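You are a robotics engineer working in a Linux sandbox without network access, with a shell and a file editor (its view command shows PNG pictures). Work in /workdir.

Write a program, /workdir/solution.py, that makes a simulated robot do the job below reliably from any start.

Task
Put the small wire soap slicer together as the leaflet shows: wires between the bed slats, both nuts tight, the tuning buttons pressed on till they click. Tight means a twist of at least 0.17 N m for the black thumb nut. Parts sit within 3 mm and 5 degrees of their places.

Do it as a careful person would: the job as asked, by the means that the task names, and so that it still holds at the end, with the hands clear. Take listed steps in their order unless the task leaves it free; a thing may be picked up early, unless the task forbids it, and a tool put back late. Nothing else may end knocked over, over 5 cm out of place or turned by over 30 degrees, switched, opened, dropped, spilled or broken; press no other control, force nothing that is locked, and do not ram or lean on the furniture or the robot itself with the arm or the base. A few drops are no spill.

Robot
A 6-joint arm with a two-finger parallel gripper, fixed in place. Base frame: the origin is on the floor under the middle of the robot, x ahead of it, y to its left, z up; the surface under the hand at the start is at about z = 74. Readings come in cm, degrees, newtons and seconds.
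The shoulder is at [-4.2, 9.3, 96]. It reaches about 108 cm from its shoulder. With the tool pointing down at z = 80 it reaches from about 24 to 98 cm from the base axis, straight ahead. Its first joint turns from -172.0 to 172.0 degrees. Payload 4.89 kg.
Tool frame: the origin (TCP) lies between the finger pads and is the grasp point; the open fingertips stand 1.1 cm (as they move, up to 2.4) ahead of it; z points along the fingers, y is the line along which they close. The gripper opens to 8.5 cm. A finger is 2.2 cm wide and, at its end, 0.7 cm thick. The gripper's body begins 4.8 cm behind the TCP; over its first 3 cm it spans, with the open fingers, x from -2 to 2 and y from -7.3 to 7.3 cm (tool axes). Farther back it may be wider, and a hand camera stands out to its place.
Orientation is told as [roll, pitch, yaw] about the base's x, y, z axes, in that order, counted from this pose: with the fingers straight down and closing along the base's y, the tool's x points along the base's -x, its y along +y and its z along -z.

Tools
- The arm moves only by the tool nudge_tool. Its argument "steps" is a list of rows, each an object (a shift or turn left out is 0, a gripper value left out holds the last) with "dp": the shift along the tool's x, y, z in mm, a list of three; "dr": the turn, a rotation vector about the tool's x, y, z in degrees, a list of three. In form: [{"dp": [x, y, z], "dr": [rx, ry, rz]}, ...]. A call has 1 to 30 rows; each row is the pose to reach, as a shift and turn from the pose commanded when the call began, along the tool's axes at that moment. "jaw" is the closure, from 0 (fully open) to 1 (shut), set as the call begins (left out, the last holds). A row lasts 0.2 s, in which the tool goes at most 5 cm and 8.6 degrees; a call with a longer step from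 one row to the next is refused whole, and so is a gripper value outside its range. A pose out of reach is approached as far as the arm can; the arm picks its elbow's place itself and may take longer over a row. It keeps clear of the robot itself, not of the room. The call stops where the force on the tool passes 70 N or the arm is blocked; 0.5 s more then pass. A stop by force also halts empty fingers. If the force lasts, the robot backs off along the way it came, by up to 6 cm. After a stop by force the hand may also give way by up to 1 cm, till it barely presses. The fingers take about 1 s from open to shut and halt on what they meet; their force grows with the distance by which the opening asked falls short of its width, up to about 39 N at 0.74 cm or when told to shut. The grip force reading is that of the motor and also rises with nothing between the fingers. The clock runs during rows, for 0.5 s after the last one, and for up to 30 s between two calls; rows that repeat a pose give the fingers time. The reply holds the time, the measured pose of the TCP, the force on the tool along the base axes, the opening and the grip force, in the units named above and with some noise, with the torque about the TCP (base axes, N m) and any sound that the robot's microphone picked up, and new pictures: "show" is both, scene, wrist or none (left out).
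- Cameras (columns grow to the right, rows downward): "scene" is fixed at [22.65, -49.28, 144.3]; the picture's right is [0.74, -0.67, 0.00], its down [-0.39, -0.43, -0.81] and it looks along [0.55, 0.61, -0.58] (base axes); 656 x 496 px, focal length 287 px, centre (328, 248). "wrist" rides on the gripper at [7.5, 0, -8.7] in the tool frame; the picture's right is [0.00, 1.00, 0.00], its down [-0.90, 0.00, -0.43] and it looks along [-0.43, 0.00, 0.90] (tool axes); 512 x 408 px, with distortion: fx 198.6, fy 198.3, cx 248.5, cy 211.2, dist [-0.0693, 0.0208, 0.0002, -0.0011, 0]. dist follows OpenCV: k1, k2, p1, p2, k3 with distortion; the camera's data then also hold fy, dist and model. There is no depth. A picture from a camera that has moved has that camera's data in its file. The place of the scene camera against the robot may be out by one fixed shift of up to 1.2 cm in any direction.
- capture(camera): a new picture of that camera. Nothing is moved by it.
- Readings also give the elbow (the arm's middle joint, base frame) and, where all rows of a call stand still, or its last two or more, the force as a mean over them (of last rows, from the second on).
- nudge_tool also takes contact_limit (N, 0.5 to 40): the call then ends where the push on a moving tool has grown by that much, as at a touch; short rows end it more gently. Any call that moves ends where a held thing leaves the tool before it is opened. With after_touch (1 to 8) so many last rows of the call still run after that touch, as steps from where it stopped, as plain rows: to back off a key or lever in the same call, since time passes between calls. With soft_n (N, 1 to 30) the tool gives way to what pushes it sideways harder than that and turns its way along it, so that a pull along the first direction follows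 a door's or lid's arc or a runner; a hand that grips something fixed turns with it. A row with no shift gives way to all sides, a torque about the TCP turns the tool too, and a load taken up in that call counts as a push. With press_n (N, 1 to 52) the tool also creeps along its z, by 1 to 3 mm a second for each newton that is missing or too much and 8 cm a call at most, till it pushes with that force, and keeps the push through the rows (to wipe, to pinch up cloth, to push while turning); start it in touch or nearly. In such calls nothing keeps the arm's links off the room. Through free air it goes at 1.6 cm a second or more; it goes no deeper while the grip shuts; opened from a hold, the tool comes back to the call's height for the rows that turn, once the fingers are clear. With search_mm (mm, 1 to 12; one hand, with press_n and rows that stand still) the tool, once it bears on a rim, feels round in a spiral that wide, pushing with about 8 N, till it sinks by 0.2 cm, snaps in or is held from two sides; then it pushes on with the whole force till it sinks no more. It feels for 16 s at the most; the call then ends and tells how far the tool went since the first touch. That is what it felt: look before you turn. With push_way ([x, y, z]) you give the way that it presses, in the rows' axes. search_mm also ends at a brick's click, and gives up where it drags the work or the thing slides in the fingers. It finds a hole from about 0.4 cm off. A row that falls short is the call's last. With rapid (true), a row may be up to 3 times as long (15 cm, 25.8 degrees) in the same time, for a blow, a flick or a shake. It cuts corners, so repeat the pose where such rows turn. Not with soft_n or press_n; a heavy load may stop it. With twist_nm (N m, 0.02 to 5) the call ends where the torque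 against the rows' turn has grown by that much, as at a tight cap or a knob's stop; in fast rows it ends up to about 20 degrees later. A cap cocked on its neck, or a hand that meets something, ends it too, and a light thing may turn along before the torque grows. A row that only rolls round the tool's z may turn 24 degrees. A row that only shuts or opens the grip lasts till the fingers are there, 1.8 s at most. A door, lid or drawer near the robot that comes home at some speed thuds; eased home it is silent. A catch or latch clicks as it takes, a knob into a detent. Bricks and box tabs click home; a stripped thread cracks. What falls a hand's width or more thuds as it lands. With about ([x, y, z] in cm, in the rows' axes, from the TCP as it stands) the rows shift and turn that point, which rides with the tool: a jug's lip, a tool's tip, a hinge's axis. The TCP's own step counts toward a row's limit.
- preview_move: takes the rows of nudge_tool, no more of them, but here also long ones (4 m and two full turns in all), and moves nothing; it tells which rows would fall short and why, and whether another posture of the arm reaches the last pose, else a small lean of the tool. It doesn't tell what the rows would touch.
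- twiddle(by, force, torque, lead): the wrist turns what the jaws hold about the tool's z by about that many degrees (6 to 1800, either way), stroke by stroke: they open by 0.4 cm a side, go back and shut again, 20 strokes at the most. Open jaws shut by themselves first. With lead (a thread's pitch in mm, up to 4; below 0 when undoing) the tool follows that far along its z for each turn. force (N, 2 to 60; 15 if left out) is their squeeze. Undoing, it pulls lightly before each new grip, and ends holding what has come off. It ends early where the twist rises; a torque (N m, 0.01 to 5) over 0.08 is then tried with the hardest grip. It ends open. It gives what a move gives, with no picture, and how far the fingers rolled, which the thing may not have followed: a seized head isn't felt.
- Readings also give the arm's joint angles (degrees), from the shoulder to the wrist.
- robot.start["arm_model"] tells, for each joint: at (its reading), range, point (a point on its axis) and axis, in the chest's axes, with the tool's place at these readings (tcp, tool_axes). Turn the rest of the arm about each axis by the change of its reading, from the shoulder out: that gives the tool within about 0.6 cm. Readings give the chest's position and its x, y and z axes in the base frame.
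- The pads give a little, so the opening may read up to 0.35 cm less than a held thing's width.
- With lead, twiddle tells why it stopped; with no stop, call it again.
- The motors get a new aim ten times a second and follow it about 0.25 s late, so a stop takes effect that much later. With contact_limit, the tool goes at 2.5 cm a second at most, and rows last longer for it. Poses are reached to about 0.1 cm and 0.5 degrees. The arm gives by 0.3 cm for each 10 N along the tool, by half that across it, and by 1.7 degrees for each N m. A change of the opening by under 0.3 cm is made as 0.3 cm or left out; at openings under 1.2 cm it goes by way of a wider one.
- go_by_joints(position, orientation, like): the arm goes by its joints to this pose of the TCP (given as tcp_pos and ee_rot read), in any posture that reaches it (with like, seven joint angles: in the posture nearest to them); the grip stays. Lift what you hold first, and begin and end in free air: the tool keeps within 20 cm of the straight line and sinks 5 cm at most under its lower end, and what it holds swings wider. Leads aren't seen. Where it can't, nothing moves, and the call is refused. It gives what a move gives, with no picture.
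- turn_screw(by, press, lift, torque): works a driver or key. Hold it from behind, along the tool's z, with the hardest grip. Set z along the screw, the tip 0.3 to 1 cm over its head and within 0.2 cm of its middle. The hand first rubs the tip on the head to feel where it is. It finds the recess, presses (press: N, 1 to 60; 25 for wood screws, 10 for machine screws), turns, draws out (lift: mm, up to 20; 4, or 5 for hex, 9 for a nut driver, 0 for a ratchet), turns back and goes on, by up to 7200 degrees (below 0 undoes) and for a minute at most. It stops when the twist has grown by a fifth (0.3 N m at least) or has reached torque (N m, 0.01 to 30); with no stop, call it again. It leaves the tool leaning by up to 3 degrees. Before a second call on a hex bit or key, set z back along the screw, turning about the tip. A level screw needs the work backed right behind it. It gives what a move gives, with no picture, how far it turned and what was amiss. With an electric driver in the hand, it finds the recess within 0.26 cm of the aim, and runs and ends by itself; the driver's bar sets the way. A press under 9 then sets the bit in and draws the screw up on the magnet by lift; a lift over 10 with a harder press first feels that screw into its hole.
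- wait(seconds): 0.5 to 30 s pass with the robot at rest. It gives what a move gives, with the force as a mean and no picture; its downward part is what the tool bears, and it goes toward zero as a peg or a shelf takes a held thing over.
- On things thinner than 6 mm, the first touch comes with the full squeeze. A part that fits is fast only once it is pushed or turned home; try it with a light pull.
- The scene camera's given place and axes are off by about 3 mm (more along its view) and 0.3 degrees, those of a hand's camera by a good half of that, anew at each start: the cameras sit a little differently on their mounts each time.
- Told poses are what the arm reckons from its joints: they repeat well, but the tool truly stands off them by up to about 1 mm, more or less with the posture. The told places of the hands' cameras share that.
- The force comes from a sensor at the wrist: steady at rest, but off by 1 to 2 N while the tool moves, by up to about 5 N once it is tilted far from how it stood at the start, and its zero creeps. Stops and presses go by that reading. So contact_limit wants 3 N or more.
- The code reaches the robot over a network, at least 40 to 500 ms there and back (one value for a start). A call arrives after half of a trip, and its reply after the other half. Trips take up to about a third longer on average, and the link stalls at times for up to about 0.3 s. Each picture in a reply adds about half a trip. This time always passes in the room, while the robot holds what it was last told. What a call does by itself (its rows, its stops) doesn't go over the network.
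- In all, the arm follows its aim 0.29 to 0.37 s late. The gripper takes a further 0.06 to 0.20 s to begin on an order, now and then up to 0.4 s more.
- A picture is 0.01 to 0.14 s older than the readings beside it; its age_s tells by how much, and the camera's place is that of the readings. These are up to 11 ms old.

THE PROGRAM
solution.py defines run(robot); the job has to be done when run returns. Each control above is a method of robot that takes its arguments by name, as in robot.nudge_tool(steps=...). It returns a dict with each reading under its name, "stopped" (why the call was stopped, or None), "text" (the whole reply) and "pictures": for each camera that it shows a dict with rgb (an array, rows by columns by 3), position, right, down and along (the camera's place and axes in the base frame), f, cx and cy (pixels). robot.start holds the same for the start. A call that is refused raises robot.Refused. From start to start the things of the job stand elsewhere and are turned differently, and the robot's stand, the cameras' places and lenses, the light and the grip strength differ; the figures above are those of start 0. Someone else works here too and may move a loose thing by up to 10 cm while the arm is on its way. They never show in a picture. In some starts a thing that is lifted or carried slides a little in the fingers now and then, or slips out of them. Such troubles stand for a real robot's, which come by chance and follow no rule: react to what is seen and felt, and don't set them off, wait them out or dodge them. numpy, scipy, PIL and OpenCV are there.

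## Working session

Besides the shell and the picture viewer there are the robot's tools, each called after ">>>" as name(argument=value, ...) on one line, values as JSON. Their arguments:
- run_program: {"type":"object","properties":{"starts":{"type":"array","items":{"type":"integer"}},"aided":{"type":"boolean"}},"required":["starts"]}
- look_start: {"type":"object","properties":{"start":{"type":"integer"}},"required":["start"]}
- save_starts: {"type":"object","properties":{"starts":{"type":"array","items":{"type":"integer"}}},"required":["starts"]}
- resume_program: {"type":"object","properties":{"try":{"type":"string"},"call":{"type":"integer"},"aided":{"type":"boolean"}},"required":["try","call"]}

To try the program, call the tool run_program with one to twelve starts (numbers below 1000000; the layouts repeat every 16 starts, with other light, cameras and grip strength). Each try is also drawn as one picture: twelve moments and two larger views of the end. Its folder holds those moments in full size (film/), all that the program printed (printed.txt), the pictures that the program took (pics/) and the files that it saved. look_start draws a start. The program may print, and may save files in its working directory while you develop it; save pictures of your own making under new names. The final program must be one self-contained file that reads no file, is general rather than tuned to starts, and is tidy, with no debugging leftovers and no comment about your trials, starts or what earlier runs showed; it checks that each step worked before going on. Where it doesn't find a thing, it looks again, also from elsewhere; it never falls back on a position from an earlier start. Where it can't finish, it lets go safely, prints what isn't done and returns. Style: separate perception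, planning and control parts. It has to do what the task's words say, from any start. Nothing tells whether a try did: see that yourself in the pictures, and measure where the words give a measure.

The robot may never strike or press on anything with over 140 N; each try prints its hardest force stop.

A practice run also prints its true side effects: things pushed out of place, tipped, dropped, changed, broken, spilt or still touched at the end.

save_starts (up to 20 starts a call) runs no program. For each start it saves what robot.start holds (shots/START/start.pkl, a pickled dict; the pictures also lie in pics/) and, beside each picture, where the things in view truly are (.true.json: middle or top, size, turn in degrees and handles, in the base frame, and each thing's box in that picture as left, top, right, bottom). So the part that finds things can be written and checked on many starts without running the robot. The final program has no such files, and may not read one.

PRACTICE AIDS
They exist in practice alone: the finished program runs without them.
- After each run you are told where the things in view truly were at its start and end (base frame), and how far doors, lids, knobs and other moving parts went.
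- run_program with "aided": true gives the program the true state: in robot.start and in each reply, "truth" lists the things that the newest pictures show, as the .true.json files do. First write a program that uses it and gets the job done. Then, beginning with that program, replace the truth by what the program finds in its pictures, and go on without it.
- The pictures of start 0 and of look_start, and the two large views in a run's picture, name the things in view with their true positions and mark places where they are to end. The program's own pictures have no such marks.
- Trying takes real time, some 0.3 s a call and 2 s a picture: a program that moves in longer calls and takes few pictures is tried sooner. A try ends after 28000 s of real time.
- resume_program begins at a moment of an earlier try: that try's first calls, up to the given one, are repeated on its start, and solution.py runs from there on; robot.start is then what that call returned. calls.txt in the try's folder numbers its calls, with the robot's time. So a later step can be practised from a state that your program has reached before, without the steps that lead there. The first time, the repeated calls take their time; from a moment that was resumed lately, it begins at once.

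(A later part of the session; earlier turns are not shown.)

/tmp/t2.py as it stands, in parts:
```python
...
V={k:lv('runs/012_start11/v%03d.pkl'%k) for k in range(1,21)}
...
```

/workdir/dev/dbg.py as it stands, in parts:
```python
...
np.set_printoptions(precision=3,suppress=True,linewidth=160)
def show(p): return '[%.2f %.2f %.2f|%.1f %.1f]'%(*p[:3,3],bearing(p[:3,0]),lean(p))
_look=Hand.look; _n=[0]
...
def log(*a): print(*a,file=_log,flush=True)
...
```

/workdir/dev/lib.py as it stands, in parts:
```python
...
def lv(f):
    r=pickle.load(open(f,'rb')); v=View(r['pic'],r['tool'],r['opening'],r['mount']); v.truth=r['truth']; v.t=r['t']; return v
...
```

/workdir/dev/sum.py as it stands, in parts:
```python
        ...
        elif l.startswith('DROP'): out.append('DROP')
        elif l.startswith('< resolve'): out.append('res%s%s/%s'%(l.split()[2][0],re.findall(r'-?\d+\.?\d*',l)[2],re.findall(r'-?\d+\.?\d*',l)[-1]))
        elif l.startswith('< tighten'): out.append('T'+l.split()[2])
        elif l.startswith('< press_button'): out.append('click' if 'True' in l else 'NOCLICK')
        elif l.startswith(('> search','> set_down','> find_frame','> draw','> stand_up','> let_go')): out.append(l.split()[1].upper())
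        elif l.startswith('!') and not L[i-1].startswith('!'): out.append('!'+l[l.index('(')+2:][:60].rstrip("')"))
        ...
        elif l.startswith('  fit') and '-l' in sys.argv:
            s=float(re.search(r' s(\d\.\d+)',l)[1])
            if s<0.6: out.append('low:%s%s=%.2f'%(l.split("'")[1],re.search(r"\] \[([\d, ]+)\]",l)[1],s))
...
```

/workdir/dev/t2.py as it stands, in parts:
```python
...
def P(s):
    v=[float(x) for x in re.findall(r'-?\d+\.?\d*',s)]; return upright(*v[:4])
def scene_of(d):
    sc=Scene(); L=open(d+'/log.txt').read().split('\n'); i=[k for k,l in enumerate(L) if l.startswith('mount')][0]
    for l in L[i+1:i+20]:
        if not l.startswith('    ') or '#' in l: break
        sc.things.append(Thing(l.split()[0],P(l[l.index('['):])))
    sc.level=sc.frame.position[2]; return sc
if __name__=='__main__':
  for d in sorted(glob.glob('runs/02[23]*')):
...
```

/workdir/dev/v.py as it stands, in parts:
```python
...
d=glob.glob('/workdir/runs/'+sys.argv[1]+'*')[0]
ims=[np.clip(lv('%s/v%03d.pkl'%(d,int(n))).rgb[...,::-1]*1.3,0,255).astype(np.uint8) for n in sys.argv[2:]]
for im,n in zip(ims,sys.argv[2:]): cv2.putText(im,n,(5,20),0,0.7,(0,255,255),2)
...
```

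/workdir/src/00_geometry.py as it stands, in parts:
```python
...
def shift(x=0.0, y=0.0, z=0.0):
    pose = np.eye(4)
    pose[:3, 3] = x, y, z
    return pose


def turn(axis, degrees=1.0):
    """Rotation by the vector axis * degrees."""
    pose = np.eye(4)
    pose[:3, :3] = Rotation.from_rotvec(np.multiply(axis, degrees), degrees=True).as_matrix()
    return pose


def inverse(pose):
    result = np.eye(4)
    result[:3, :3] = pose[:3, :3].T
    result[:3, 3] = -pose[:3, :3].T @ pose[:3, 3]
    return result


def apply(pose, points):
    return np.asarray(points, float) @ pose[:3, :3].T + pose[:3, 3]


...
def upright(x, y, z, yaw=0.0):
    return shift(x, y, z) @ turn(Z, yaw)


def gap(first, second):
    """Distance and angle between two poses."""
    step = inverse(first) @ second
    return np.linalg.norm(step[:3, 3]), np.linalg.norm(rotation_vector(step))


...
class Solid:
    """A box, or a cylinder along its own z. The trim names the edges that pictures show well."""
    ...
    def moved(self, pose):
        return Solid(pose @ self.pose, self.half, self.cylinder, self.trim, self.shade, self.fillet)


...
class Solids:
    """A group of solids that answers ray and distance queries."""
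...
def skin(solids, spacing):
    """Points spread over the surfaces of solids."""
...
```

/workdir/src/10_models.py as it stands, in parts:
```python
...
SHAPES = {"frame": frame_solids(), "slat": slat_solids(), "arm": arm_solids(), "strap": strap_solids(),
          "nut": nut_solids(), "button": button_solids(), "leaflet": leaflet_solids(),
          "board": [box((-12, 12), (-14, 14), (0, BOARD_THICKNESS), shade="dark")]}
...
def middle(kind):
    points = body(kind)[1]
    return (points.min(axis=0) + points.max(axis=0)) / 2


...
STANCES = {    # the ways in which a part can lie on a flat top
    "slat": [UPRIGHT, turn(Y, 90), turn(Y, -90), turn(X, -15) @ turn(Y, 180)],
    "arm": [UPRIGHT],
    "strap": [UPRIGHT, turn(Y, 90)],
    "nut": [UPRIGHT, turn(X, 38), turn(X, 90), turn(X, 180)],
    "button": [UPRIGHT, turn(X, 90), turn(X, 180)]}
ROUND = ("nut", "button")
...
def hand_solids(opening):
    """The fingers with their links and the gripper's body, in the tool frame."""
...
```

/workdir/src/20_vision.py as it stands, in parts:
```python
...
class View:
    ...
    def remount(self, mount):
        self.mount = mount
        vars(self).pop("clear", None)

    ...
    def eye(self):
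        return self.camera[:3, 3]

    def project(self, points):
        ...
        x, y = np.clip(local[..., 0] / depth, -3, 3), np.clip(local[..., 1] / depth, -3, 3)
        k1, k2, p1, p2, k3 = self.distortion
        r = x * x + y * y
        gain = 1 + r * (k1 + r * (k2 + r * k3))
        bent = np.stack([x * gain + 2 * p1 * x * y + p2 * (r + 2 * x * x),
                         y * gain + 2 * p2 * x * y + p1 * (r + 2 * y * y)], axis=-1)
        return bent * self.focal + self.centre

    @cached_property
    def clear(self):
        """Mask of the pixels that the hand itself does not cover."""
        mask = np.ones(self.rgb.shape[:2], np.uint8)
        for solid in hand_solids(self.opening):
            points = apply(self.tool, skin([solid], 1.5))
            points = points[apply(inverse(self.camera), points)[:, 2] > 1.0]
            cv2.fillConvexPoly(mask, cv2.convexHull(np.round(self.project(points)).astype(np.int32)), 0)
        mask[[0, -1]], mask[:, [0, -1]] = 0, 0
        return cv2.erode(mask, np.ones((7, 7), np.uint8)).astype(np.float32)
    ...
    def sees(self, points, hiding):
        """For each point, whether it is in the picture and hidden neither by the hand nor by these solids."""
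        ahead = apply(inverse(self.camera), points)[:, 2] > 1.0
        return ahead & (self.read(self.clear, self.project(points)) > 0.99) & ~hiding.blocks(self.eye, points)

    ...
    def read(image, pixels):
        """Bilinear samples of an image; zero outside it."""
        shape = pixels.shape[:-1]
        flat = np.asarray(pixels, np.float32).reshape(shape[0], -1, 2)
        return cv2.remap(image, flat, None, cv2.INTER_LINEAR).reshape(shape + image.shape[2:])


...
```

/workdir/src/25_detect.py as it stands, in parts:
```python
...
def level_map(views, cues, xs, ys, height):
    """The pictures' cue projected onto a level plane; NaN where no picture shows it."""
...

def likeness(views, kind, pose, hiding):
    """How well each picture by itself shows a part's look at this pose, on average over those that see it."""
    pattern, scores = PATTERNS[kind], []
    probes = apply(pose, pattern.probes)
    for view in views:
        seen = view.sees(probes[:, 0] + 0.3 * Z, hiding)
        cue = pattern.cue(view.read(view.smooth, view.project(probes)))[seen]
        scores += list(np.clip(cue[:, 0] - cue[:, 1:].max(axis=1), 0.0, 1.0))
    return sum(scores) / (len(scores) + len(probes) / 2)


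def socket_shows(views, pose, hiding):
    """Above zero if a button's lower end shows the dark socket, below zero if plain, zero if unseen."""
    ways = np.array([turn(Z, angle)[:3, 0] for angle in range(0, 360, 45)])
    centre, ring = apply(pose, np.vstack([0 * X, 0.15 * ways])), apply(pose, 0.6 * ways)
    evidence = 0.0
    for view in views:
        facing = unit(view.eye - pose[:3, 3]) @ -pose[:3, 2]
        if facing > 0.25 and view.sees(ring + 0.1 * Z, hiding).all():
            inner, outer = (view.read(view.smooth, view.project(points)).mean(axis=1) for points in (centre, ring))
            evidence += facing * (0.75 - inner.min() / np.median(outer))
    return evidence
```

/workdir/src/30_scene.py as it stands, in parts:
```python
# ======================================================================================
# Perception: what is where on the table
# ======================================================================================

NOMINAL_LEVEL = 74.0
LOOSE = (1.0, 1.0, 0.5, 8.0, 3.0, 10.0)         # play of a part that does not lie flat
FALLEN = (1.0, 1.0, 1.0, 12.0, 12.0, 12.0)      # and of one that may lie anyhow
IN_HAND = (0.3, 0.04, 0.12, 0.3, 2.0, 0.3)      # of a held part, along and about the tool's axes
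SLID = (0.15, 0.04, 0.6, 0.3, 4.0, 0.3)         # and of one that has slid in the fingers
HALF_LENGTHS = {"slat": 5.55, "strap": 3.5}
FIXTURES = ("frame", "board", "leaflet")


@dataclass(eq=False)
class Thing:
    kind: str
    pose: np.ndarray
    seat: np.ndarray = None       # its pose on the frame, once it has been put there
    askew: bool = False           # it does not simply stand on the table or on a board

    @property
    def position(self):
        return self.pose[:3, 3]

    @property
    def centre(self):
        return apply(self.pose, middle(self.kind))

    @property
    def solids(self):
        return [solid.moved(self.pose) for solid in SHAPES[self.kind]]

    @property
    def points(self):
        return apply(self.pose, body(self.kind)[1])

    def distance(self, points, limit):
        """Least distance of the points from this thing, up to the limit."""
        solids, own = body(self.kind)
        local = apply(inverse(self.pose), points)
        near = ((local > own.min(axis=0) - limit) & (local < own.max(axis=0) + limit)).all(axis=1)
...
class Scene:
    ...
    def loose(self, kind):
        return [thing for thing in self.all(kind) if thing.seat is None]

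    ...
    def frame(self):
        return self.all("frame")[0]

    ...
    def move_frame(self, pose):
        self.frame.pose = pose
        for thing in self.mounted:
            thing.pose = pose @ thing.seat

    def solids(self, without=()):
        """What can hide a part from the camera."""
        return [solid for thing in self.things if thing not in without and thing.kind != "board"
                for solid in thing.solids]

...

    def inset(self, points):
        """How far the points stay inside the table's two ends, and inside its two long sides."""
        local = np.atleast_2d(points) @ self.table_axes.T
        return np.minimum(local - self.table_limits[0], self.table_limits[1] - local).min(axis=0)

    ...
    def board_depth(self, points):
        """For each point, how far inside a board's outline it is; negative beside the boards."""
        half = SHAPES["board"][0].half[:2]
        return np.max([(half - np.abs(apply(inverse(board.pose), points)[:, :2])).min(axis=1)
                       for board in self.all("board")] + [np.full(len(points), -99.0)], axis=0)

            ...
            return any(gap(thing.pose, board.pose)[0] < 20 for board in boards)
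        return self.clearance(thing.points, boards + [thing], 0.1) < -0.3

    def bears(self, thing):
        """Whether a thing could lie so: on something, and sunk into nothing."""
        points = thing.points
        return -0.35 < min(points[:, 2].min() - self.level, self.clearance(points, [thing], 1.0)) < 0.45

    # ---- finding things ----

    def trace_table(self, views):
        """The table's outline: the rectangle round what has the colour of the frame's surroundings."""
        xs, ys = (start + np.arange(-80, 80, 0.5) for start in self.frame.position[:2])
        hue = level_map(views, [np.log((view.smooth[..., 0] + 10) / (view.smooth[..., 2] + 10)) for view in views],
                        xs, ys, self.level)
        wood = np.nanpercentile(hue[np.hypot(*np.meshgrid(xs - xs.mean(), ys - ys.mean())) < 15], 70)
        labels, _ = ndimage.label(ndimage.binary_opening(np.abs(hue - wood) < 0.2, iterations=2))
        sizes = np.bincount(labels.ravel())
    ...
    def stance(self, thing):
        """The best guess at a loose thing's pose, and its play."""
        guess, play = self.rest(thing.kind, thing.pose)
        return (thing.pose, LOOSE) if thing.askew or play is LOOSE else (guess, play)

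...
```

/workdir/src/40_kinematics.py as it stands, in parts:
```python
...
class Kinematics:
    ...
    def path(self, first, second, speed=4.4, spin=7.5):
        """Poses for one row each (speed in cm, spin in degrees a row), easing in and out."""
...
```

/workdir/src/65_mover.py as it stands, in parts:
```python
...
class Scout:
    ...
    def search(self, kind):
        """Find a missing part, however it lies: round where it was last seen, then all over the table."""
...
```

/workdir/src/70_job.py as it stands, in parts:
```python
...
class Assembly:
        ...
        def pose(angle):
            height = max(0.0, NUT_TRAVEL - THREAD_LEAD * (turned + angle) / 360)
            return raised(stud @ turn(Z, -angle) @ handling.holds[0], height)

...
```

View /tmp/v.png

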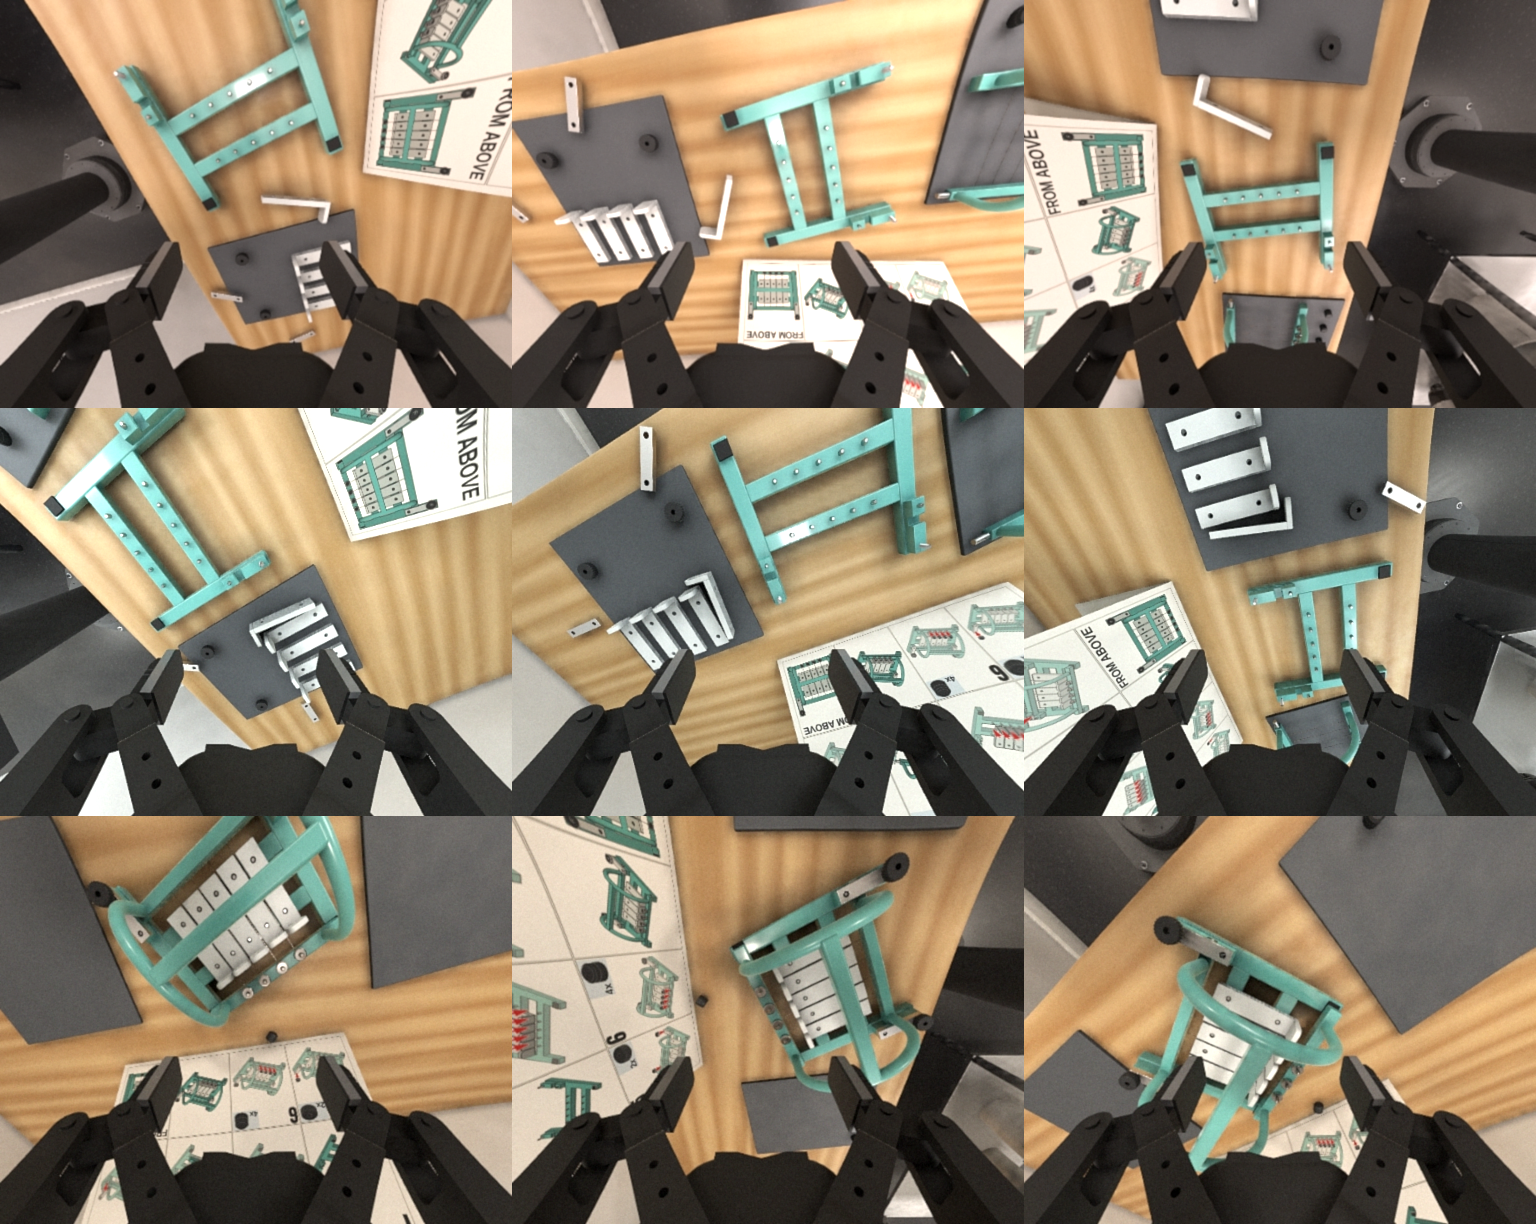

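```bash
cd /workdir && cat > dev/c1.py <<'E'
exec(open('/workdir/dev/t2.py').read().split("if __name__")[0])
import collections
S=collections.defaultdict(list)
for d in sorted(glob.glob('runs/02[356]*')):
    if not os.path.exists(d+'/log.txt'): continue
    sc=scene_of(d); V=[lv(f) for f in sorted(glob.glob(d+'/v*.pkl'))[:9]]
    for v in V: v.remount(V[-1].mount)
    sc.trace_table(V[:5]); hid=Solids(sc.solids())
    g=np.stack(np.meshgrid(np.arange(0,110,2.),np.arange(-10,110,2.),[sc.level+0.05]),-1).reshape(-1,3)
    ins=np.array([sc.inset(p).min() for p in g]); g=g[ins>2]; bd=sc.board_depth(g)
    W=[]
    for v in V[:8]:
        t=g[bd<-2]; t=t[v.sees(t,hid)]
        wood=np.median(v.read(v.smooth,v.project(t)),0); W.append(wood)
        def add(k,p):
            if len(p): S[k].append(v.read(v.smooth,v.project(p))/wood)
        add('wood',t); b=g[bd>1.5]+0.8*Z; add('board',b[v.sees(b,hid)])
        for th in sc.things:
            if th.kind in('board',): continue
            so=[s for s in th.solids if s.trim!='hole' and s.half.min()>0.3] or th.solids
            p=skin([Solid(s.pose,np.maximum(s.half-0.3,0.05),s.cylinder) for s in so],0.7)
            p=p[np.linalg.norm(p-v.eye,axis=1)<50]
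            if len(p): add(th.kind,p[v.sees(p,Solids(sc.solids([th])))])
    print(d[-11:],np.min(W,0).round(),np.max(W,0).round())
for k,a in S.items():
    a=np.vstack(a); q=(2,10,30,50,70,90,98)
    print('%-8s'%k,'R',np.percentile(a[:,0],q).round(2),'B',np.percentile(a[:,2],q).round(2),'B/R',np.percentile(a[:,2]/(a[:,0]+.01),q).round(2),'G/R',np.percentile(a[:,1]/(a[:,0]+.01),q).round(2))
E
python dev/c1.py
```

```text
023_start48 [155. 121.  80.] [177. 141.  94.]
023_start49 [202. 159. 109.] [250. 206. 143.]
023_start50 [167. 139. 100.] [217. 184. 133.]
023_start52 [163. 135.  96.] [180. 151. 110.]
023_start53 [141. 110.  72.] [171. 136.  91.]
023_start54 [133. 106.  73.] [154. 124.  86.]
023_start55 [151. 124.  89.] [189. 155. 113.]
023_start56 [195. 153. 102.] [228. 179. 122.]
023_start57 [141. 109.  74.] [160. 125.  86.]
023_start58 [118.  92.  65.] [137. 106.  75.]
023_start60 [166. 132.  92.] [200. 160. 115.]
023_start61 [190. 157. 110.] [205. 171. 121.]
025_start52 [181. 151. 109.] [209. 175. 129.]
025_start56 [207. 162. 110.] [248. 196. 135.]
025_start57 [145. 112.  77.] [168. 131.  90.]
025_start61 [193. 161. 113.] [210. 172. 122.]
026_start64 [152. 115.  78.] [174. 133.  88.]
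026_start67 [177. 135.  94.] [210. 161. 113.]
026_start75 [155. 130.  91.] [196. 168. 120.]
026_start78 [197. 162. 118.] [230. 185. 137.]
wood     R [0.59 0.81 0.94 1.   1.05 1.13 1.21] B [0.63 0.8  0.92 1.   1.09 1.22 1.37] B/R [0.88 0.91 0.96 1.   1.04 1.1  1.29] G/R [0.94 0.96 0.98 1.   1.01 1.04 1.13]
board    R [0.31 0.38 0.44 0.47 0.5  0.55 0.63] B [0.57 0.69 0.8  0.86 0.91 0.99 1.13] B/R [1.64 1.7  1.75 1.77 1.8  1.84 2.01] G/R [1.18 1.2  1.22 1.23 1.24 1.26 1.46]
frame    R [0.28 0.42 0.57 0.64 0.69 0.77 0.99] B [0.54 0.94 1.37 1.56 1.69 1.84 2.03] B/R [1.66 1.96 2.24 2.37 2.48 2.62 2.76] G/R [1.26 1.52 1.69 1.77 1.84 1.93 2.04]
slat     R [0.59 0.77 0.93 1.08 1.19 1.27 1.32] B [1.03 1.34 1.61 1.89 2.06 2.24 2.35] B/R [1.63 1.66 1.7  1.73 1.76 1.79 1.81] G/R [1.2  1.21 1.22 1.23 1.24 1.26 1.27]
strap    R [0.29 0.69 0.95 1.02 1.09 1.31 1.55] B [0.44 1.   1.51 1.66 1.82 2.25 2.78] B/R [1.15 1.46 1.58 1.63 1.66 1.74 1.84] G/R [1.03 1.13 1.17 1.19 1.2  1.23 1.27]
nut      R [0.12 0.2  0.28 0.31 0.34 0.4  0.46] B [0.21 0.35 0.48 0.53 0.58 0.7  0.8 ] B/R [1.51 1.59 1.64 1.67 1.7  1.74 1.78] G/R [1.11 1.15 1.17 1.19 1.2  1.22 1.24]
leaflet  R [0.41 0.67 1.   1.16 1.23 1.29 1.34] B [0.82 1.19 1.62 1.84 1.96 2.09 2.18] B/R [1.48 1.53 1.57 1.6  1.64 1.79 2.22] G/R [1.14 1.16 1.18 1.19 1.22 1.37 1.75]
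arm      R [0.3  0.38 0.48 0.57 0.65 0.74 0.87] B [0.63 0.91 1.14 1.38 1.59 1.8  1.96] B/R [1.6  1.93 2.29 2.41 2.52 2.65 2.79] G/R [1.2  1.5  1.74 1.81 1.88 1.98 2.08]
button   R [0.1  0.15 0.26 0.33 0.37 0.42 0.56] B [0.19 0.25 0.45 0.56 0.63 0.73 0.98] B/R [1.46 1.57 1.64 1.67 1.7  1.75 1.79] G/R [1.1  1.14 1.18 1.19 1.2  1.22 1.26]
```

```bash
cd /workdir && cp -r src src_026 && python - <<'E'
import re
p='src/25_detect.py'; s=open(p).read()
a=s.index('def likeness('); b=s.index('def socket_shows(')
s=s[:a]+s[b:]
s=s.rstrip('\n')+'''


# ======================================================================================
# Perception: parts that have gone astray, however they lie
# ======================================================================================

COLOURS = {"slat": ("light", "any"), "strap": ("light", "any"), "arm": ("teal",), "nut": ("dark",), "button": ("dark",)}


def ramp(values, low, high):
    return np.clip((values - low) / (high - low), 0.0, 1.0)


def coloured_like(kind, rgb, wood, span):
    """How much each pixel has a part's colour, going by that of the table; span is a knob's size in pixels."""
    red, green, blue = np.moveaxis((rgb + 2.0) / wood, -1, 0)
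    teal = ramp(green / red, 1.35, 1.5)
    grey = ramp(blue / red, 1.25, 1.45) * (1 - teal)
    if "teal" in COLOURS[kind]:
        return teal
    if "light" in COLOURS[kind]:
        return grey * ramp(red, 0.55, 0.7)
    beside = cv2.morphologyEx(red, cv2.MORPH_CLOSE, cv2.getStructuringElement(cv2.MORPH_ELLIPSE, (span, span)))
    return grey * ramp(red / beside, 0.9, 0.78) * ramp(red, 0.55, 0.45)


@lru_cache
def core(kind):
    """Points a little below the surfaces that have a part's colour."""
    points = skin([Solid(solid.pose, np.maximum(solid.half - 0.25, 0.05), solid.cylinder) for solid in SHAPES[kind]
                   if solid.shade in COLOURS[kind] and solid.trim != "hole"], 0.5)
    return np.random.default_rng(0).permutation(points)[:80]


class Traces:
    """Pictures that are +1 on a part's colour which no known thing explains, -1 on bare ground, else 0."""

    def __init__(self, views, kind, scene):
        self.views, self.kind, self.level, self.images = views, kind, scene.level, []
        known = [(thing.kind, solid) for thing in scene.things if thing.kind != "board" for solid in thing.solids]
        alike = [solid for owner, solid in known if owner == "leaflet" or solid.shade in COLOURS[kind]
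                 or (solid.trim == "hole" and "dark" in COLOURS[kind])]
        for view in views:
            span = 2 * round(2.2 * view.focal[0] / (view.eye[2] - scene.level)) + 1
            colour = coloured_like(kind, view.smooth, scene.wood(view), span)
            image = colour * view.uncovered(alike, 2) - (1 - colour) * view.uncovered([s for _, s in known], 0)
            self.images.append((image * view.clear).astype(np.float32))

    def cover(self, points, blur=0.5):
        """The mean of the traces under sets of points."""
        return np.mean([view.read(cv2.GaussianBlur(image, (0, 0), blur), view.project(points)).mean(axis=-1)
                        for view, image in zip(self.views, self.images)], axis=0)

    def clusters(self, centre, radius):
        """Points around the centre, best first, at which the pictures agree on traces."""
        cell, size = 0.4, np.ptp(core(self.kind), axis=0).max()
        xs, ys = (start + np.arange(-radius, radius, cell) for start in centre[:2])
        zs = self.level + np.arange(0.7, 7.0, 0.7)
        agreed = np.stack([np.fmax(level_map(self.views, self.images, xs, ys, z), 0.0) for z in zs], axis=-1) ** 2
        mass = ndimage.gaussian_filter(agreed, (0.3 * size / cell,) * 2 + (0.7,))
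        peaks = np.argwhere((mass == ndimage.maximum_filter(mass, (5, 5, len(zs)))) & (mass > 0.2 * mass.max()))
        return [np.array([xs[i], ys[j], zs[k]]) for i, j, k in sorted(peaks, key=lambda peak: -mass[tuple(peak)])]

    def poses(self, point):
        """The poses near a point in which the part covers the traces well, best first and each with its cover."""
        kind, random = self.kind, np.random.default_rng(0)
        points = core(kind) - middle(kind)
        starts = Rotation.from_matrix([(turn(Z, yaw) @ stance)[:3, :3] for stance in STANCES[kind] for yaw in
                                       range(0, 360, 45 if kind not in ROUND or abs(stance[2, 2]) < 0.99 else 360)])
        spread = np.array([*[0.4 + 0.12 * np.ptp(points)] * 2, 0.8, *(0.0 if kind in ROUND else 1.0) * np.array([7, 7, 18])])
        rows, best = np.arange(len(starts))[:, None], np.zeros((len(starts), 1, 6))
        for share in (1.0, 0.6, 0.35, 0.2, 0.1):
            moves = np.repeat(best, 120 // best.shape[1], axis=1)
            moves[:, 1:] += share * spread * random.standard_normal(moves[:, 1:].shape)
            turns = Rotation.from_rotvec(moves[..., 3:].reshape(-1, 3), degrees=True).as_matrix()
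            axes = turns.reshape(*moves.shape[:2], 3, 3) @ starts.as_matrix()[:, None]
            placed = points @ np.swapaxes(axes, -1, -2) + (point + moves[..., :3])[..., None, :]
            covers = self.cover(placed, 0.5 + 3 * share) - np.maximum(self.level + 0.2 - placed[..., 2].min(axis=-1), 0)
            order = np.argsort(-covers, axis=1)[:, :6]
            best = moves[rows, order]
        found = [(cover, shift(*point + move[:3]) @ turn(move[3:]) @ turn(start) @ shift(*-middle(kind)))
                 for cover, move, start in zip(covers.max(axis=1), best[:, 0], starts.as_rotvec(degrees=True))]
        return sorted(found, key=lambda item: -item[0])


'''
open(p,'w').write(s)
p='src/20_vision.py'; s=open(p).read()
a=s.index('    @cached_property\n    def clear'); b=s.index('    @cached_property\n    def smooth')
s=s[:a]+'''    def uncovered(self, solids, margin):
        """Mask of the pixels that keep this margin from the solids and from the picture's border."""
        mask = np.ones(self.rgb.shape[:2], np.uint8)
        for solid in solids:
            points = skin([solid], 1.5 if solid.half.min() > 0.5 or not solid.cylinder else 0.3)
            points = points[apply(inverse(self.camera), points)[:, 2] > 1.0]
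            if len(points):
                cv2.fillConvexPoly(mask, cv2.convexHull(np.round(self.project(points)).astype(np.int32)), 0)
        mask[[0, -1]], mask[:, [0, -1]] = 0, 0
        return cv2.erode(mask, np.ones((2 * margin + 1,) * 2, np.uint8)).astype(np.float32)

    @cached_property
    def clear(self):
        """Mask of the pixels that the hand itself does not cover."""
        return self.uncovered([solid.moved(self.tool) for solid in hand_solids(self.opening)], 3)

'''+s[b:]
open(p,'w').write(s)
p='src/30_scene.py'; s=open(p).read()
s=s.replace('''    # ---- finding things ----
''','''    def wood(self, view):
        """The colour of the bare table in a picture."""
        ticks = np.arange(-40, 41, 2.0)
        points = np.array([(view.eye[0] + x, view.eye[1] + y, self.level) for x in ticks for y in ticks])
        points = points[(self.inset(points, axis=1) > 2) & (self.board_depth(points) < -1.5)]
        points = points[view.sees(points, Solids(self.solids()))]
        return np.median(view.read(view.smooth, view.project(points)), axis=0)

    # ---- finding things ----
''').replace('''    def inset(self, points):
        """How far the points stay inside the table's two ends, and inside its two long sides."""''','''    def inset(self, points, axis=0):
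        """How far the points stay inside the table's two ends and its two long sides (or, by axis 1, each point)."""''').replace("self.table_limits[1] - local).min(axis=0)","self.table_limits[1] - local).min(axis=axis)")
open(p,'w').write(s)
E
cat > dev/cases.py <<'E'
# rebuilds the scene at each search from a run's log
exec(open('/workdir/dev/t2.py').read().split("if __name__")[0])
def PL(s):
    v=[float(x) for x in re.findall(r'-?\d+\.?\d*',s)]; return upright(*v[:4])
def cases(d):
    sc=scene_of(d); L=open(d+'/log.txt').read().split('\n'); sc.trace_table([lv(f) for f in sorted(glob.glob(d+'/v*.pkl'))[:5]])
    n=0; kind=None
    for i,l in enumerate(L):
        if "'show': 'wrist'" in l: n+=1
        if l.startswith("  fit ['frame']") and n>8 and float(re.search(r' s(\d\.\d+)',l)[1])>.55: sc.move_frame(PL(l[l.rindex('['):]))
        if l.startswith('> mount'):
            kind=l.split()[2].split('[')[0]; b=re.findall(r'\[[^\]]*\]',l); pose,seat=PL(b[0]),PL(b[1])
            for t in sc.loose(kind):
                if gap(t.pose,pose)[0]<1: sc.things.remove(t)
        if l.startswith('< mount True'): sc.things.append(Thing(kind,sc.frame.pose@seat,seat))
        if l.startswith('> search'): kind=l.split()[2]; n0=n; want=True
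        if l.startswith(('> standing','> candidates')) and n>8 and want:
            want=False; c=np.array([float(x) for x in re.findall(r'-?\d+\.?\d*',l)]); res=next((x for x in L[i:] if x.startswith(('< search','! search','> search'))),'')
            yield kind,c,list(range(n0+1,n0+4)),res,sc
        if l.startswith('> resolve'):
            res=next((x for x in L[i:] if x.startswith('< resolve')),''); yield kind,PL(l[l.index('['):]),list(range(n-2,n+1)),res,sc
if __name__=='__main__':
  for d in sorted(glob.glob('runs/02[56]*')):
    seen=0
    for kind,c,ns,res,sc in cases(d):
        if c.ndim>1: continue
        seen+=1
        if d.endswith(('75','78')) and seen>3: break
        V=[lv('%s/v%03d.pkl'%(d,k)) for k in ns]; t0=time.time(); T=Traces(V,kind,sc); t1=time.time(); C=[p for p in T.clusters(c,30) if sc.inset(p).min()>0]; t2=time.time()
        print(d[-11:],kind,ns[0],res[9:],'%.1f %.1f'%(t1-t0,t2-t1),len(C))
        for p in C[:3]:
            t0=time.time(); R=T.poses(p); print('      ',p.round(1),['%.2f %s'%(a,show(b)) for a,b in R[:1]],['%.2f'%a for a,b in R[1:4]],'%.1fs'%(time.time()-t0))
E
python dev/cases.py
```

```text
025_start52 slat 10 [56.32 47.63 74.70|-44.6 0.0] 0.2 0.1 5
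       [90.6 21.6 78.1] ['0.59 [91.835 25.900 76.211 | yaw -146.64 lean 26.71]'] ['0.57', '0.54', '0.54'] 0.4s
       [90.6 26.8 80.2] ['0.58 [88.804 27.705 78.317 | yaw -140.68 lean 32.56]'] ['0.58', '0.53', '0.51'] 0.3s
       [56.2 47.6 75.3] ['0.96 [56.209 47.694 74.942 | yaw -44.59 lean 2.19]'] ['0.95', '0.95', '0.93'] 0.3s
025_start61 nut 40 [68.27 25.04 74.70|0.0 0.0] 0.2 0.1 3
       [69.1 24.4 74.6] ['0.81 [69.564 23.800 75.110 | yaw -135.00 lean 90.00]'] ['0.81', '0.81', '0.81'] 0.1s
       [43.9 48.  76.7] ['0.15 [44.857 45.642 78.005 | yaw -180.00 lean 90.00]'] ['0.14', '0.14', '0.14'] 0.1s
       [49.5 48.  80.2] ['0.12 [49.563 49.209 78.384 | yaw -135.00 lean 38.00]'] ['0.11', '0.11', '0.10'] 0.1s
025_start61 button 59 [25.72 58.20 73.86|-0.1 0.0] 0.2 0.1 3
       [57.4 48.2 80.2] ['0.03 [58.619 47.587 79.019 | yaw -180.00 lean 90.00]'] ['0.03', '0.03', '0.03'] 0.0s
       [59.4 48.2 78.8] ['0.07 [60.926 49.035 77.289 | yaw 0.00 lean 90.00]'] ['0.07', '0.06', '0.06'] 0.0s
       [25.8 58.2 74.6] ['0.39 [25.795 58.194 75.387 | yaw 0.00 lean 180.00]'] ['0.39', '0.38', '0.37'] 0.1s
025_start61 button 67 [25.74 58.21 73.87|-0.1 0.0] 0.2 0.1 5
       [25.8 58.3 74.6] ['0.52 [26.354 58.660 74.703 | yaw -45.00 lean 90.00]'] ['0.52', '0.51', '0.51'] 0.0s
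       [-3.4 86.7 80.2] ['0.26 [-3.756 88.983 79.718 | yaw 0.00 lean 90.00]'] ['0.26', '0.26', '0.26'] 0.1s
       [45.8 33.1 74.6] ['-0.31 [43.317 31.901 75.465 | yaw 135.00 lean 90.00]'] ['-0.31', '-0.31', '-0.32'] 0.0s
025_start61 button 74 [25.73 58.21 73.86|-0.1 0.0] 0.2 0.1 3
       [25.8 58.1 74.6] ['0.58 [25.270 57.602 74.726 | yaw 135.00 lean 90.00]'] ['0.58', '0.58', '0.58'] 0.0s
       [-3.4 87.7 80.2] ['0.30 [-3.147 89.371 80.221 | yaw -45.00 lean 90.00]'] ['0.30', '0.29', '0.29'] 0.0s
       [44.6 32.1 74.6] ['-0.29 [44.021 33.487 76.029 | yaw -45.00 lean 90.00]'] ['-0.30', '-0.30', '-0.30'] 0.0s
026_start64 slat 10 [68.46 39.33 75.68|154.7 90.1] 0.2 0.1 2
       [100.2   6.   80.1] ['0.43 [94.511 4.124 77.643 | yaw 146.57 lean 12.68]'] ['0.40', '0.39', '0.39'] 0.3s
       [62.6  6.  80.1] ['0.62 [63.601 5.671 76.312 | yaw -158.60 lean 24.10]'] ['0.59', '0.58', '0.56'] 0.3s
026_start64 slat 33 [64.09 61.08 74.08|-134.7 18.5] 0.2 0.1 3
       [55.5 60.3 75.2] ['0.98 [55.005 61.634 75.513 | yaw 176.67 lean 93.21]'] ['0.96', '0.90', '0.58'] 0.3s
       [23.5 65.1 80.1] ['0.09 [21.312 68.011 80.087 | yaw 155.49 lean 88.77]'] ['0.07', '0.07', '0.07'] 0.3s
       [65.9 89.9 80.1] ['0.33 [64.956 93.005 79.997 | yaw -119.31 lean 90.72]'] ['0.33', '0.33', '0.33'] 0.3s
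026_start64 slat 39 [78.80 47.99 74.35|42.7 15.9] 0.2 0.1 1
       [55.3 60.3 75.9] ['0.97 [54.913 61.722 75.899 | yaw 22.96 lean 83.97]'] ['0.97', '0.96', '0.57'] 0.3s
026_start64 slat 47 [55.01 61.63 75.23|-126.6 90.7] 0.2 0.1 1
       [108.8  18.3  80.1] ['0.36 [110.347 15.922 76.239 | yaw 162.19 lean 25.33]'] ['0.35', '0.35', '0.35'] 0.3s
026_start64 slat 62 [14.95 75.42 73.85|-46.4 0.0] 0.1 0.1 1
       [15.3 75.5 74.6] ['0.98 [14.961 75.537 74.054 | yaw -46.83 lean 3.80]'] ['0.97', '0.95', '0.93'] 0.3s
026_start64 slat 69 [36.96 47.62 76.48|11.8 90.3] 0.2 0.1 2
       [51.3 17.8 80.1] ['0.51 [52.123 18.434 77.699 | yaw -4.67 lean 71.62]'] ['0.50', '0.48', '0.47'] 0.3s
       [34.9 46.2 76.6] ['0.85 [37.179 47.639 76.827 | yaw 46.48 lean 95.36]'] ['0.80', '0.79', '0.66'] 0.3s
026_start64 slat 87 [10.39 73.40 73.84|-179.0 0.0] 0.1 0.1 1
       [10.5 73.3 74.6] ['0.97 [10.517 73.286 74.155 | yaw 178.14 lean 11.64]'] ['0.97', '0.97', '0.93'] 0.3s
026_start64 arm 109 [45.86 55.82 77.32|-128.2 16.9] 0.1 0.1 1
       [42.9 65.4 75.2] ['-1.03 [46.849 62.641 73.034 | yaw -102.00 lean 0.98]'] ['-1.46', '-1.56', '-1.63'] 0.1s
026_start64 strap 120 [62.18 25.32 74.66|120.5 0.0] 0.2 0.1 2
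       [90.2 -2.4 79.4] ['0.33 [89.209 -6.724 77.763 | yaw 21.13 lean 15.34]'] ['0.33', '0.33', '0.33'] 0.1s
       [62.2 25.2 75.2] ['0.90 [62.109 25.353 75.175 | yaw -61.15 lean 4.79]'] ['0.90', '0.90', '0.90'] 0.1s
026_start64 nut 133 [63.26 21.60 74.68|-135.0 0.0] 0.2 0.1 14
       [63.6 21.1 74.6] ['0.79 [62.924 20.399 75.061 | yaw 135.00 lean 90.00]'] ['0.79', '0.78', '0.78'] 0.1s
       [38.  33.9 80.1] ['0.07 [36.416 34.395 78.350 | yaw 0.00 lean 90.00]'] ['0.07', '0.07', '0.07'] 0.1s
       [35.6 33.9 77.4] ['0.09 [35.962 34.380 77.436 | yaw -45.00 lean 90.00]'] ['0.08', '0.07', '0.07'] 0.1s
026_start64 nut 143 [59.69 22.42 74.66|-90.7 0.0] 0.2 0.1 18
       [59.  22.7 75.9] ['0.74 [59.641 22.271 76.238 | yaw -135.00 lean 90.00]'] ['0.73', '0.72', '0.72'] 0.1s
       [58.2 57.1 74.6] ['0.14 [58.147 56.986 75.086 | yaw -45.00 lean 90.00]'] ['0.13', '0.13', '0.13'] 0.1s
       [61.  55.9 74.6] ['0.13 [61.310 55.822 74.123 | yaw -135.00 lean 38.00]'] ['0.13', '0.13', '0.13'] 0.1s
026_start64 nut 150 [42.37 36.99 73.86|-0.2 0.0] 0.2 0.1 9
       [42.3 37.  74.6] ['0.92 [41.427 37.082 75.110 | yaw 90.00 lean 90.00]'] ['0.92', '0.92', '0.91'] 0.1s
       [46.7 68.2 75.9] ['0.16 [46.102 68.736 74.235 | yaw 135.00 lean 38.00]'] ['0.16', '0.14', '0.13'] 0.1s
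       [46.3 66.2 77.4] ['0.14 [47.162 66.763 76.756 | yaw -90.00 lean 90.00]'] ['0.13', '0.13', '0.11'] 0.1s
026_start64 button 160 [45.80 49.41 75.65|-108.8 68.6] 0.2 0.1 37
       [30.8 37.2 74.6] ['0.13 [30.244 37.384 74.888 | yaw 45.00 lean 90.00]'] ['0.13', '0.12', '0.12'] 0.0s
       [36.8 38.8 80.1] ['0.19 [37.368 38.287 81.932 | yaw -135.00 lean 90.00]'] ['0.19', '0.19', '0.19'] 0.0s
       [56.4 52.8 77.4] ['0.38 [56.428 52.581 77.712 | yaw -180.00 lean 90.00]'] ['0.38', '0.37', '0.37'] 0.0s
026_start67 slat 13 [71.07 53.80 74.65|91.9 5.7] 0.2 0.1 2
       [63.5 24.8 80.5] ['0.63 [65.711 24.089 77.007 | yaw -141.29 lean 21.26]'] ['0.63', '0.63', '0.62'] 0.3s
       [71.5 54.  74.9] ['0.98 [70.897 53.752 74.963 | yaw 92.22 lean 5.04]'] ['0.98', '0.97', '0.95'] 0.3s
026_start67 slat 21 [74.54 69.40 74.61|-145.9 4.7] 0.2 0.1 1
       [72.1 55.2 76.3] ['0.98 [69.011 55.028 75.754 | yaw 101.14 lean 83.75]'] ['0.96', '0.57', '0.57'] 0.3s
026_start67 slat 34 [60.65 90.59 74.31|-145.4 19.2] 0.2 0.1 3
       [70.7 54.9 76.3] ['0.96 [69.105 54.965 75.841 | yaw 150.54 lean 87.29]'] ['0.95', '0.90', '0.74'] 0.3s
       [45.5 54.9 76.3] ['0.12 [48.886 57.702 77.279 | yaw -36.94 lean 157.17]'] ['0.12', '0.11', '0.11'] 0.3s
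       [62.3 70.1 76.3] ['0.18 [59.591 72.333 75.541 | yaw 53.50 lean 0.59]'] ['0.18', '0.17', '0.17'] 0.3s
026_start67 slat 41 [72.73 46.53 75.02|-44.0 0.0] 0.2 0.1 4
       [109.2  76.9  78.4] ['0.62 [106.077 77.517 76.894 | yaw 127.15 lean 80.24]'] ['0.62', '0.61', '0.61'] 0.3s
       [73.6 17.3 80.5] ['0.48 [74.628 15.889 77.383 | yaw -163.26 lean 13.88]'] ['0.47', '0.47', '0.47'] 0.3s
       [88.4 76.9 74.9] ['0.32 [84.306 71.991 76.358 | yaw -43.50 lean 100.37]'] ['0.27', '0.27', '0.26'] 0.3s
026_start75 slat 10 [79.98 54.00 74.04|43.3 5.0] 0.2 0.1 2
       [98.7 10.1 80. ] ['0.34 [100.618 8.193 77.446 | yaw 136.58 lean 19.57]'] ['0.34', '0.34', '0.34'] 0.3s
       [39.1 50.1 77.2] ['0.21 [39.146 49.805 75.194 | yaw 118.32 lean 18.38]'] ['0.19', '0.18', '0.17'] 0.3s
026_start75 slat 18 [58.76 76.07 73.90|-134.6 20.2] 0.2 0.1 4
       [109.8  24.2  80. ] ['0.33 [113.699 22.317 77.746 | yaw 85.36 lean 23.78]'] ['0.33', '0.33', '0.33'] 0.2s
       [74.6 34.6 75.1] ['0.74 [74.973 35.527 75.337 | yaw -102.63 lean 86.18]'] ['0.74', '0.71', '0.69'] 0.2s
       [50.2 60.6 80. ] ['0.15 [46.819 59.261 77.444 | yaw 104.42 lean 17.25]'] ['0.13', '0.13', '0.12'] 0.3s
026_start75 slat 47 [73.47 63.21 75.08|42.5 15.8] 0.2 0.1 3
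       [ 66.1 102.   80. ] ['0.48 [66.225 101.374 78.964 | yaw -18.95 lean 23.43]'] ['0.47', '0.46', '0.46'] 0.3s
       [29.3 71.6 80. ] ['0.16 [26.039 69.909 77.273 | yaw 56.00 lean 91.31]'] ['0.15', '0.15', '0.14'] 0.2s
       [29.3 59.6 80. ] ['0.25 [28.780 60.743 80.477 | yaw -71.75 lean 144.72]'] ['0.22', '0.18', '0.17'] 0.3s
026_start78 slat 12 [67.28 59.96 73.87|-30.2 0.0] 0.1 0.1 3
       [65.  31.5 80.2] ['0.57 [67.384 29.397 78.098 | yaw -141.86 lean 22.55]'] ['0.57', '0.54', '0.53'] 0.3s
       [67.4 59.9 74.6] ['0.96 [67.259 60.006 74.075 | yaw -30.18 lean 2.99]'] ['0.96', '0.89', '0.86'] 0.3s
       [35.  73.5 78.1] ['0.34 [36.175 72.448 77.342 | yaw 126.35 lean 99.71]'] ['0.34', '0.34', '0.34'] 0.3s
026_start78 slat 22 [65.82 62.24 73.87|17.4 0.0] 0.1 0.1 1
       [62.5 60.5 74.6] ['0.96 [62.535 60.385 74.174 | yaw 16.99 lean 5.20]'] ['0.95', '0.92', '0.91'] 0.2s
026_start78 arm 46 [36.69 91.90 74.68|-30.0 0.0] 0.1 0.1 3
       [43.6 95.4 80.2] ['0.23 [35.872 93.043 74.869 | yaw 147.70 lean 5.06]'] ['0.20', '0.05', '0.05'] 0.1s
       [23.6 89.  76. ] ['-0.28 [27.542 86.237 73.744 | yaw -102.00 lean 0.98]'] ['-0.44', '-0.50', '-0.92'] 0.1s
       [35.2 83.8 74.6] ['-1.99 [39.142 81.037 72.344 | yaw -102.00 lean 0.98]'] ['-2.11', '-2.39', '-2.49'] 0.1s
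```

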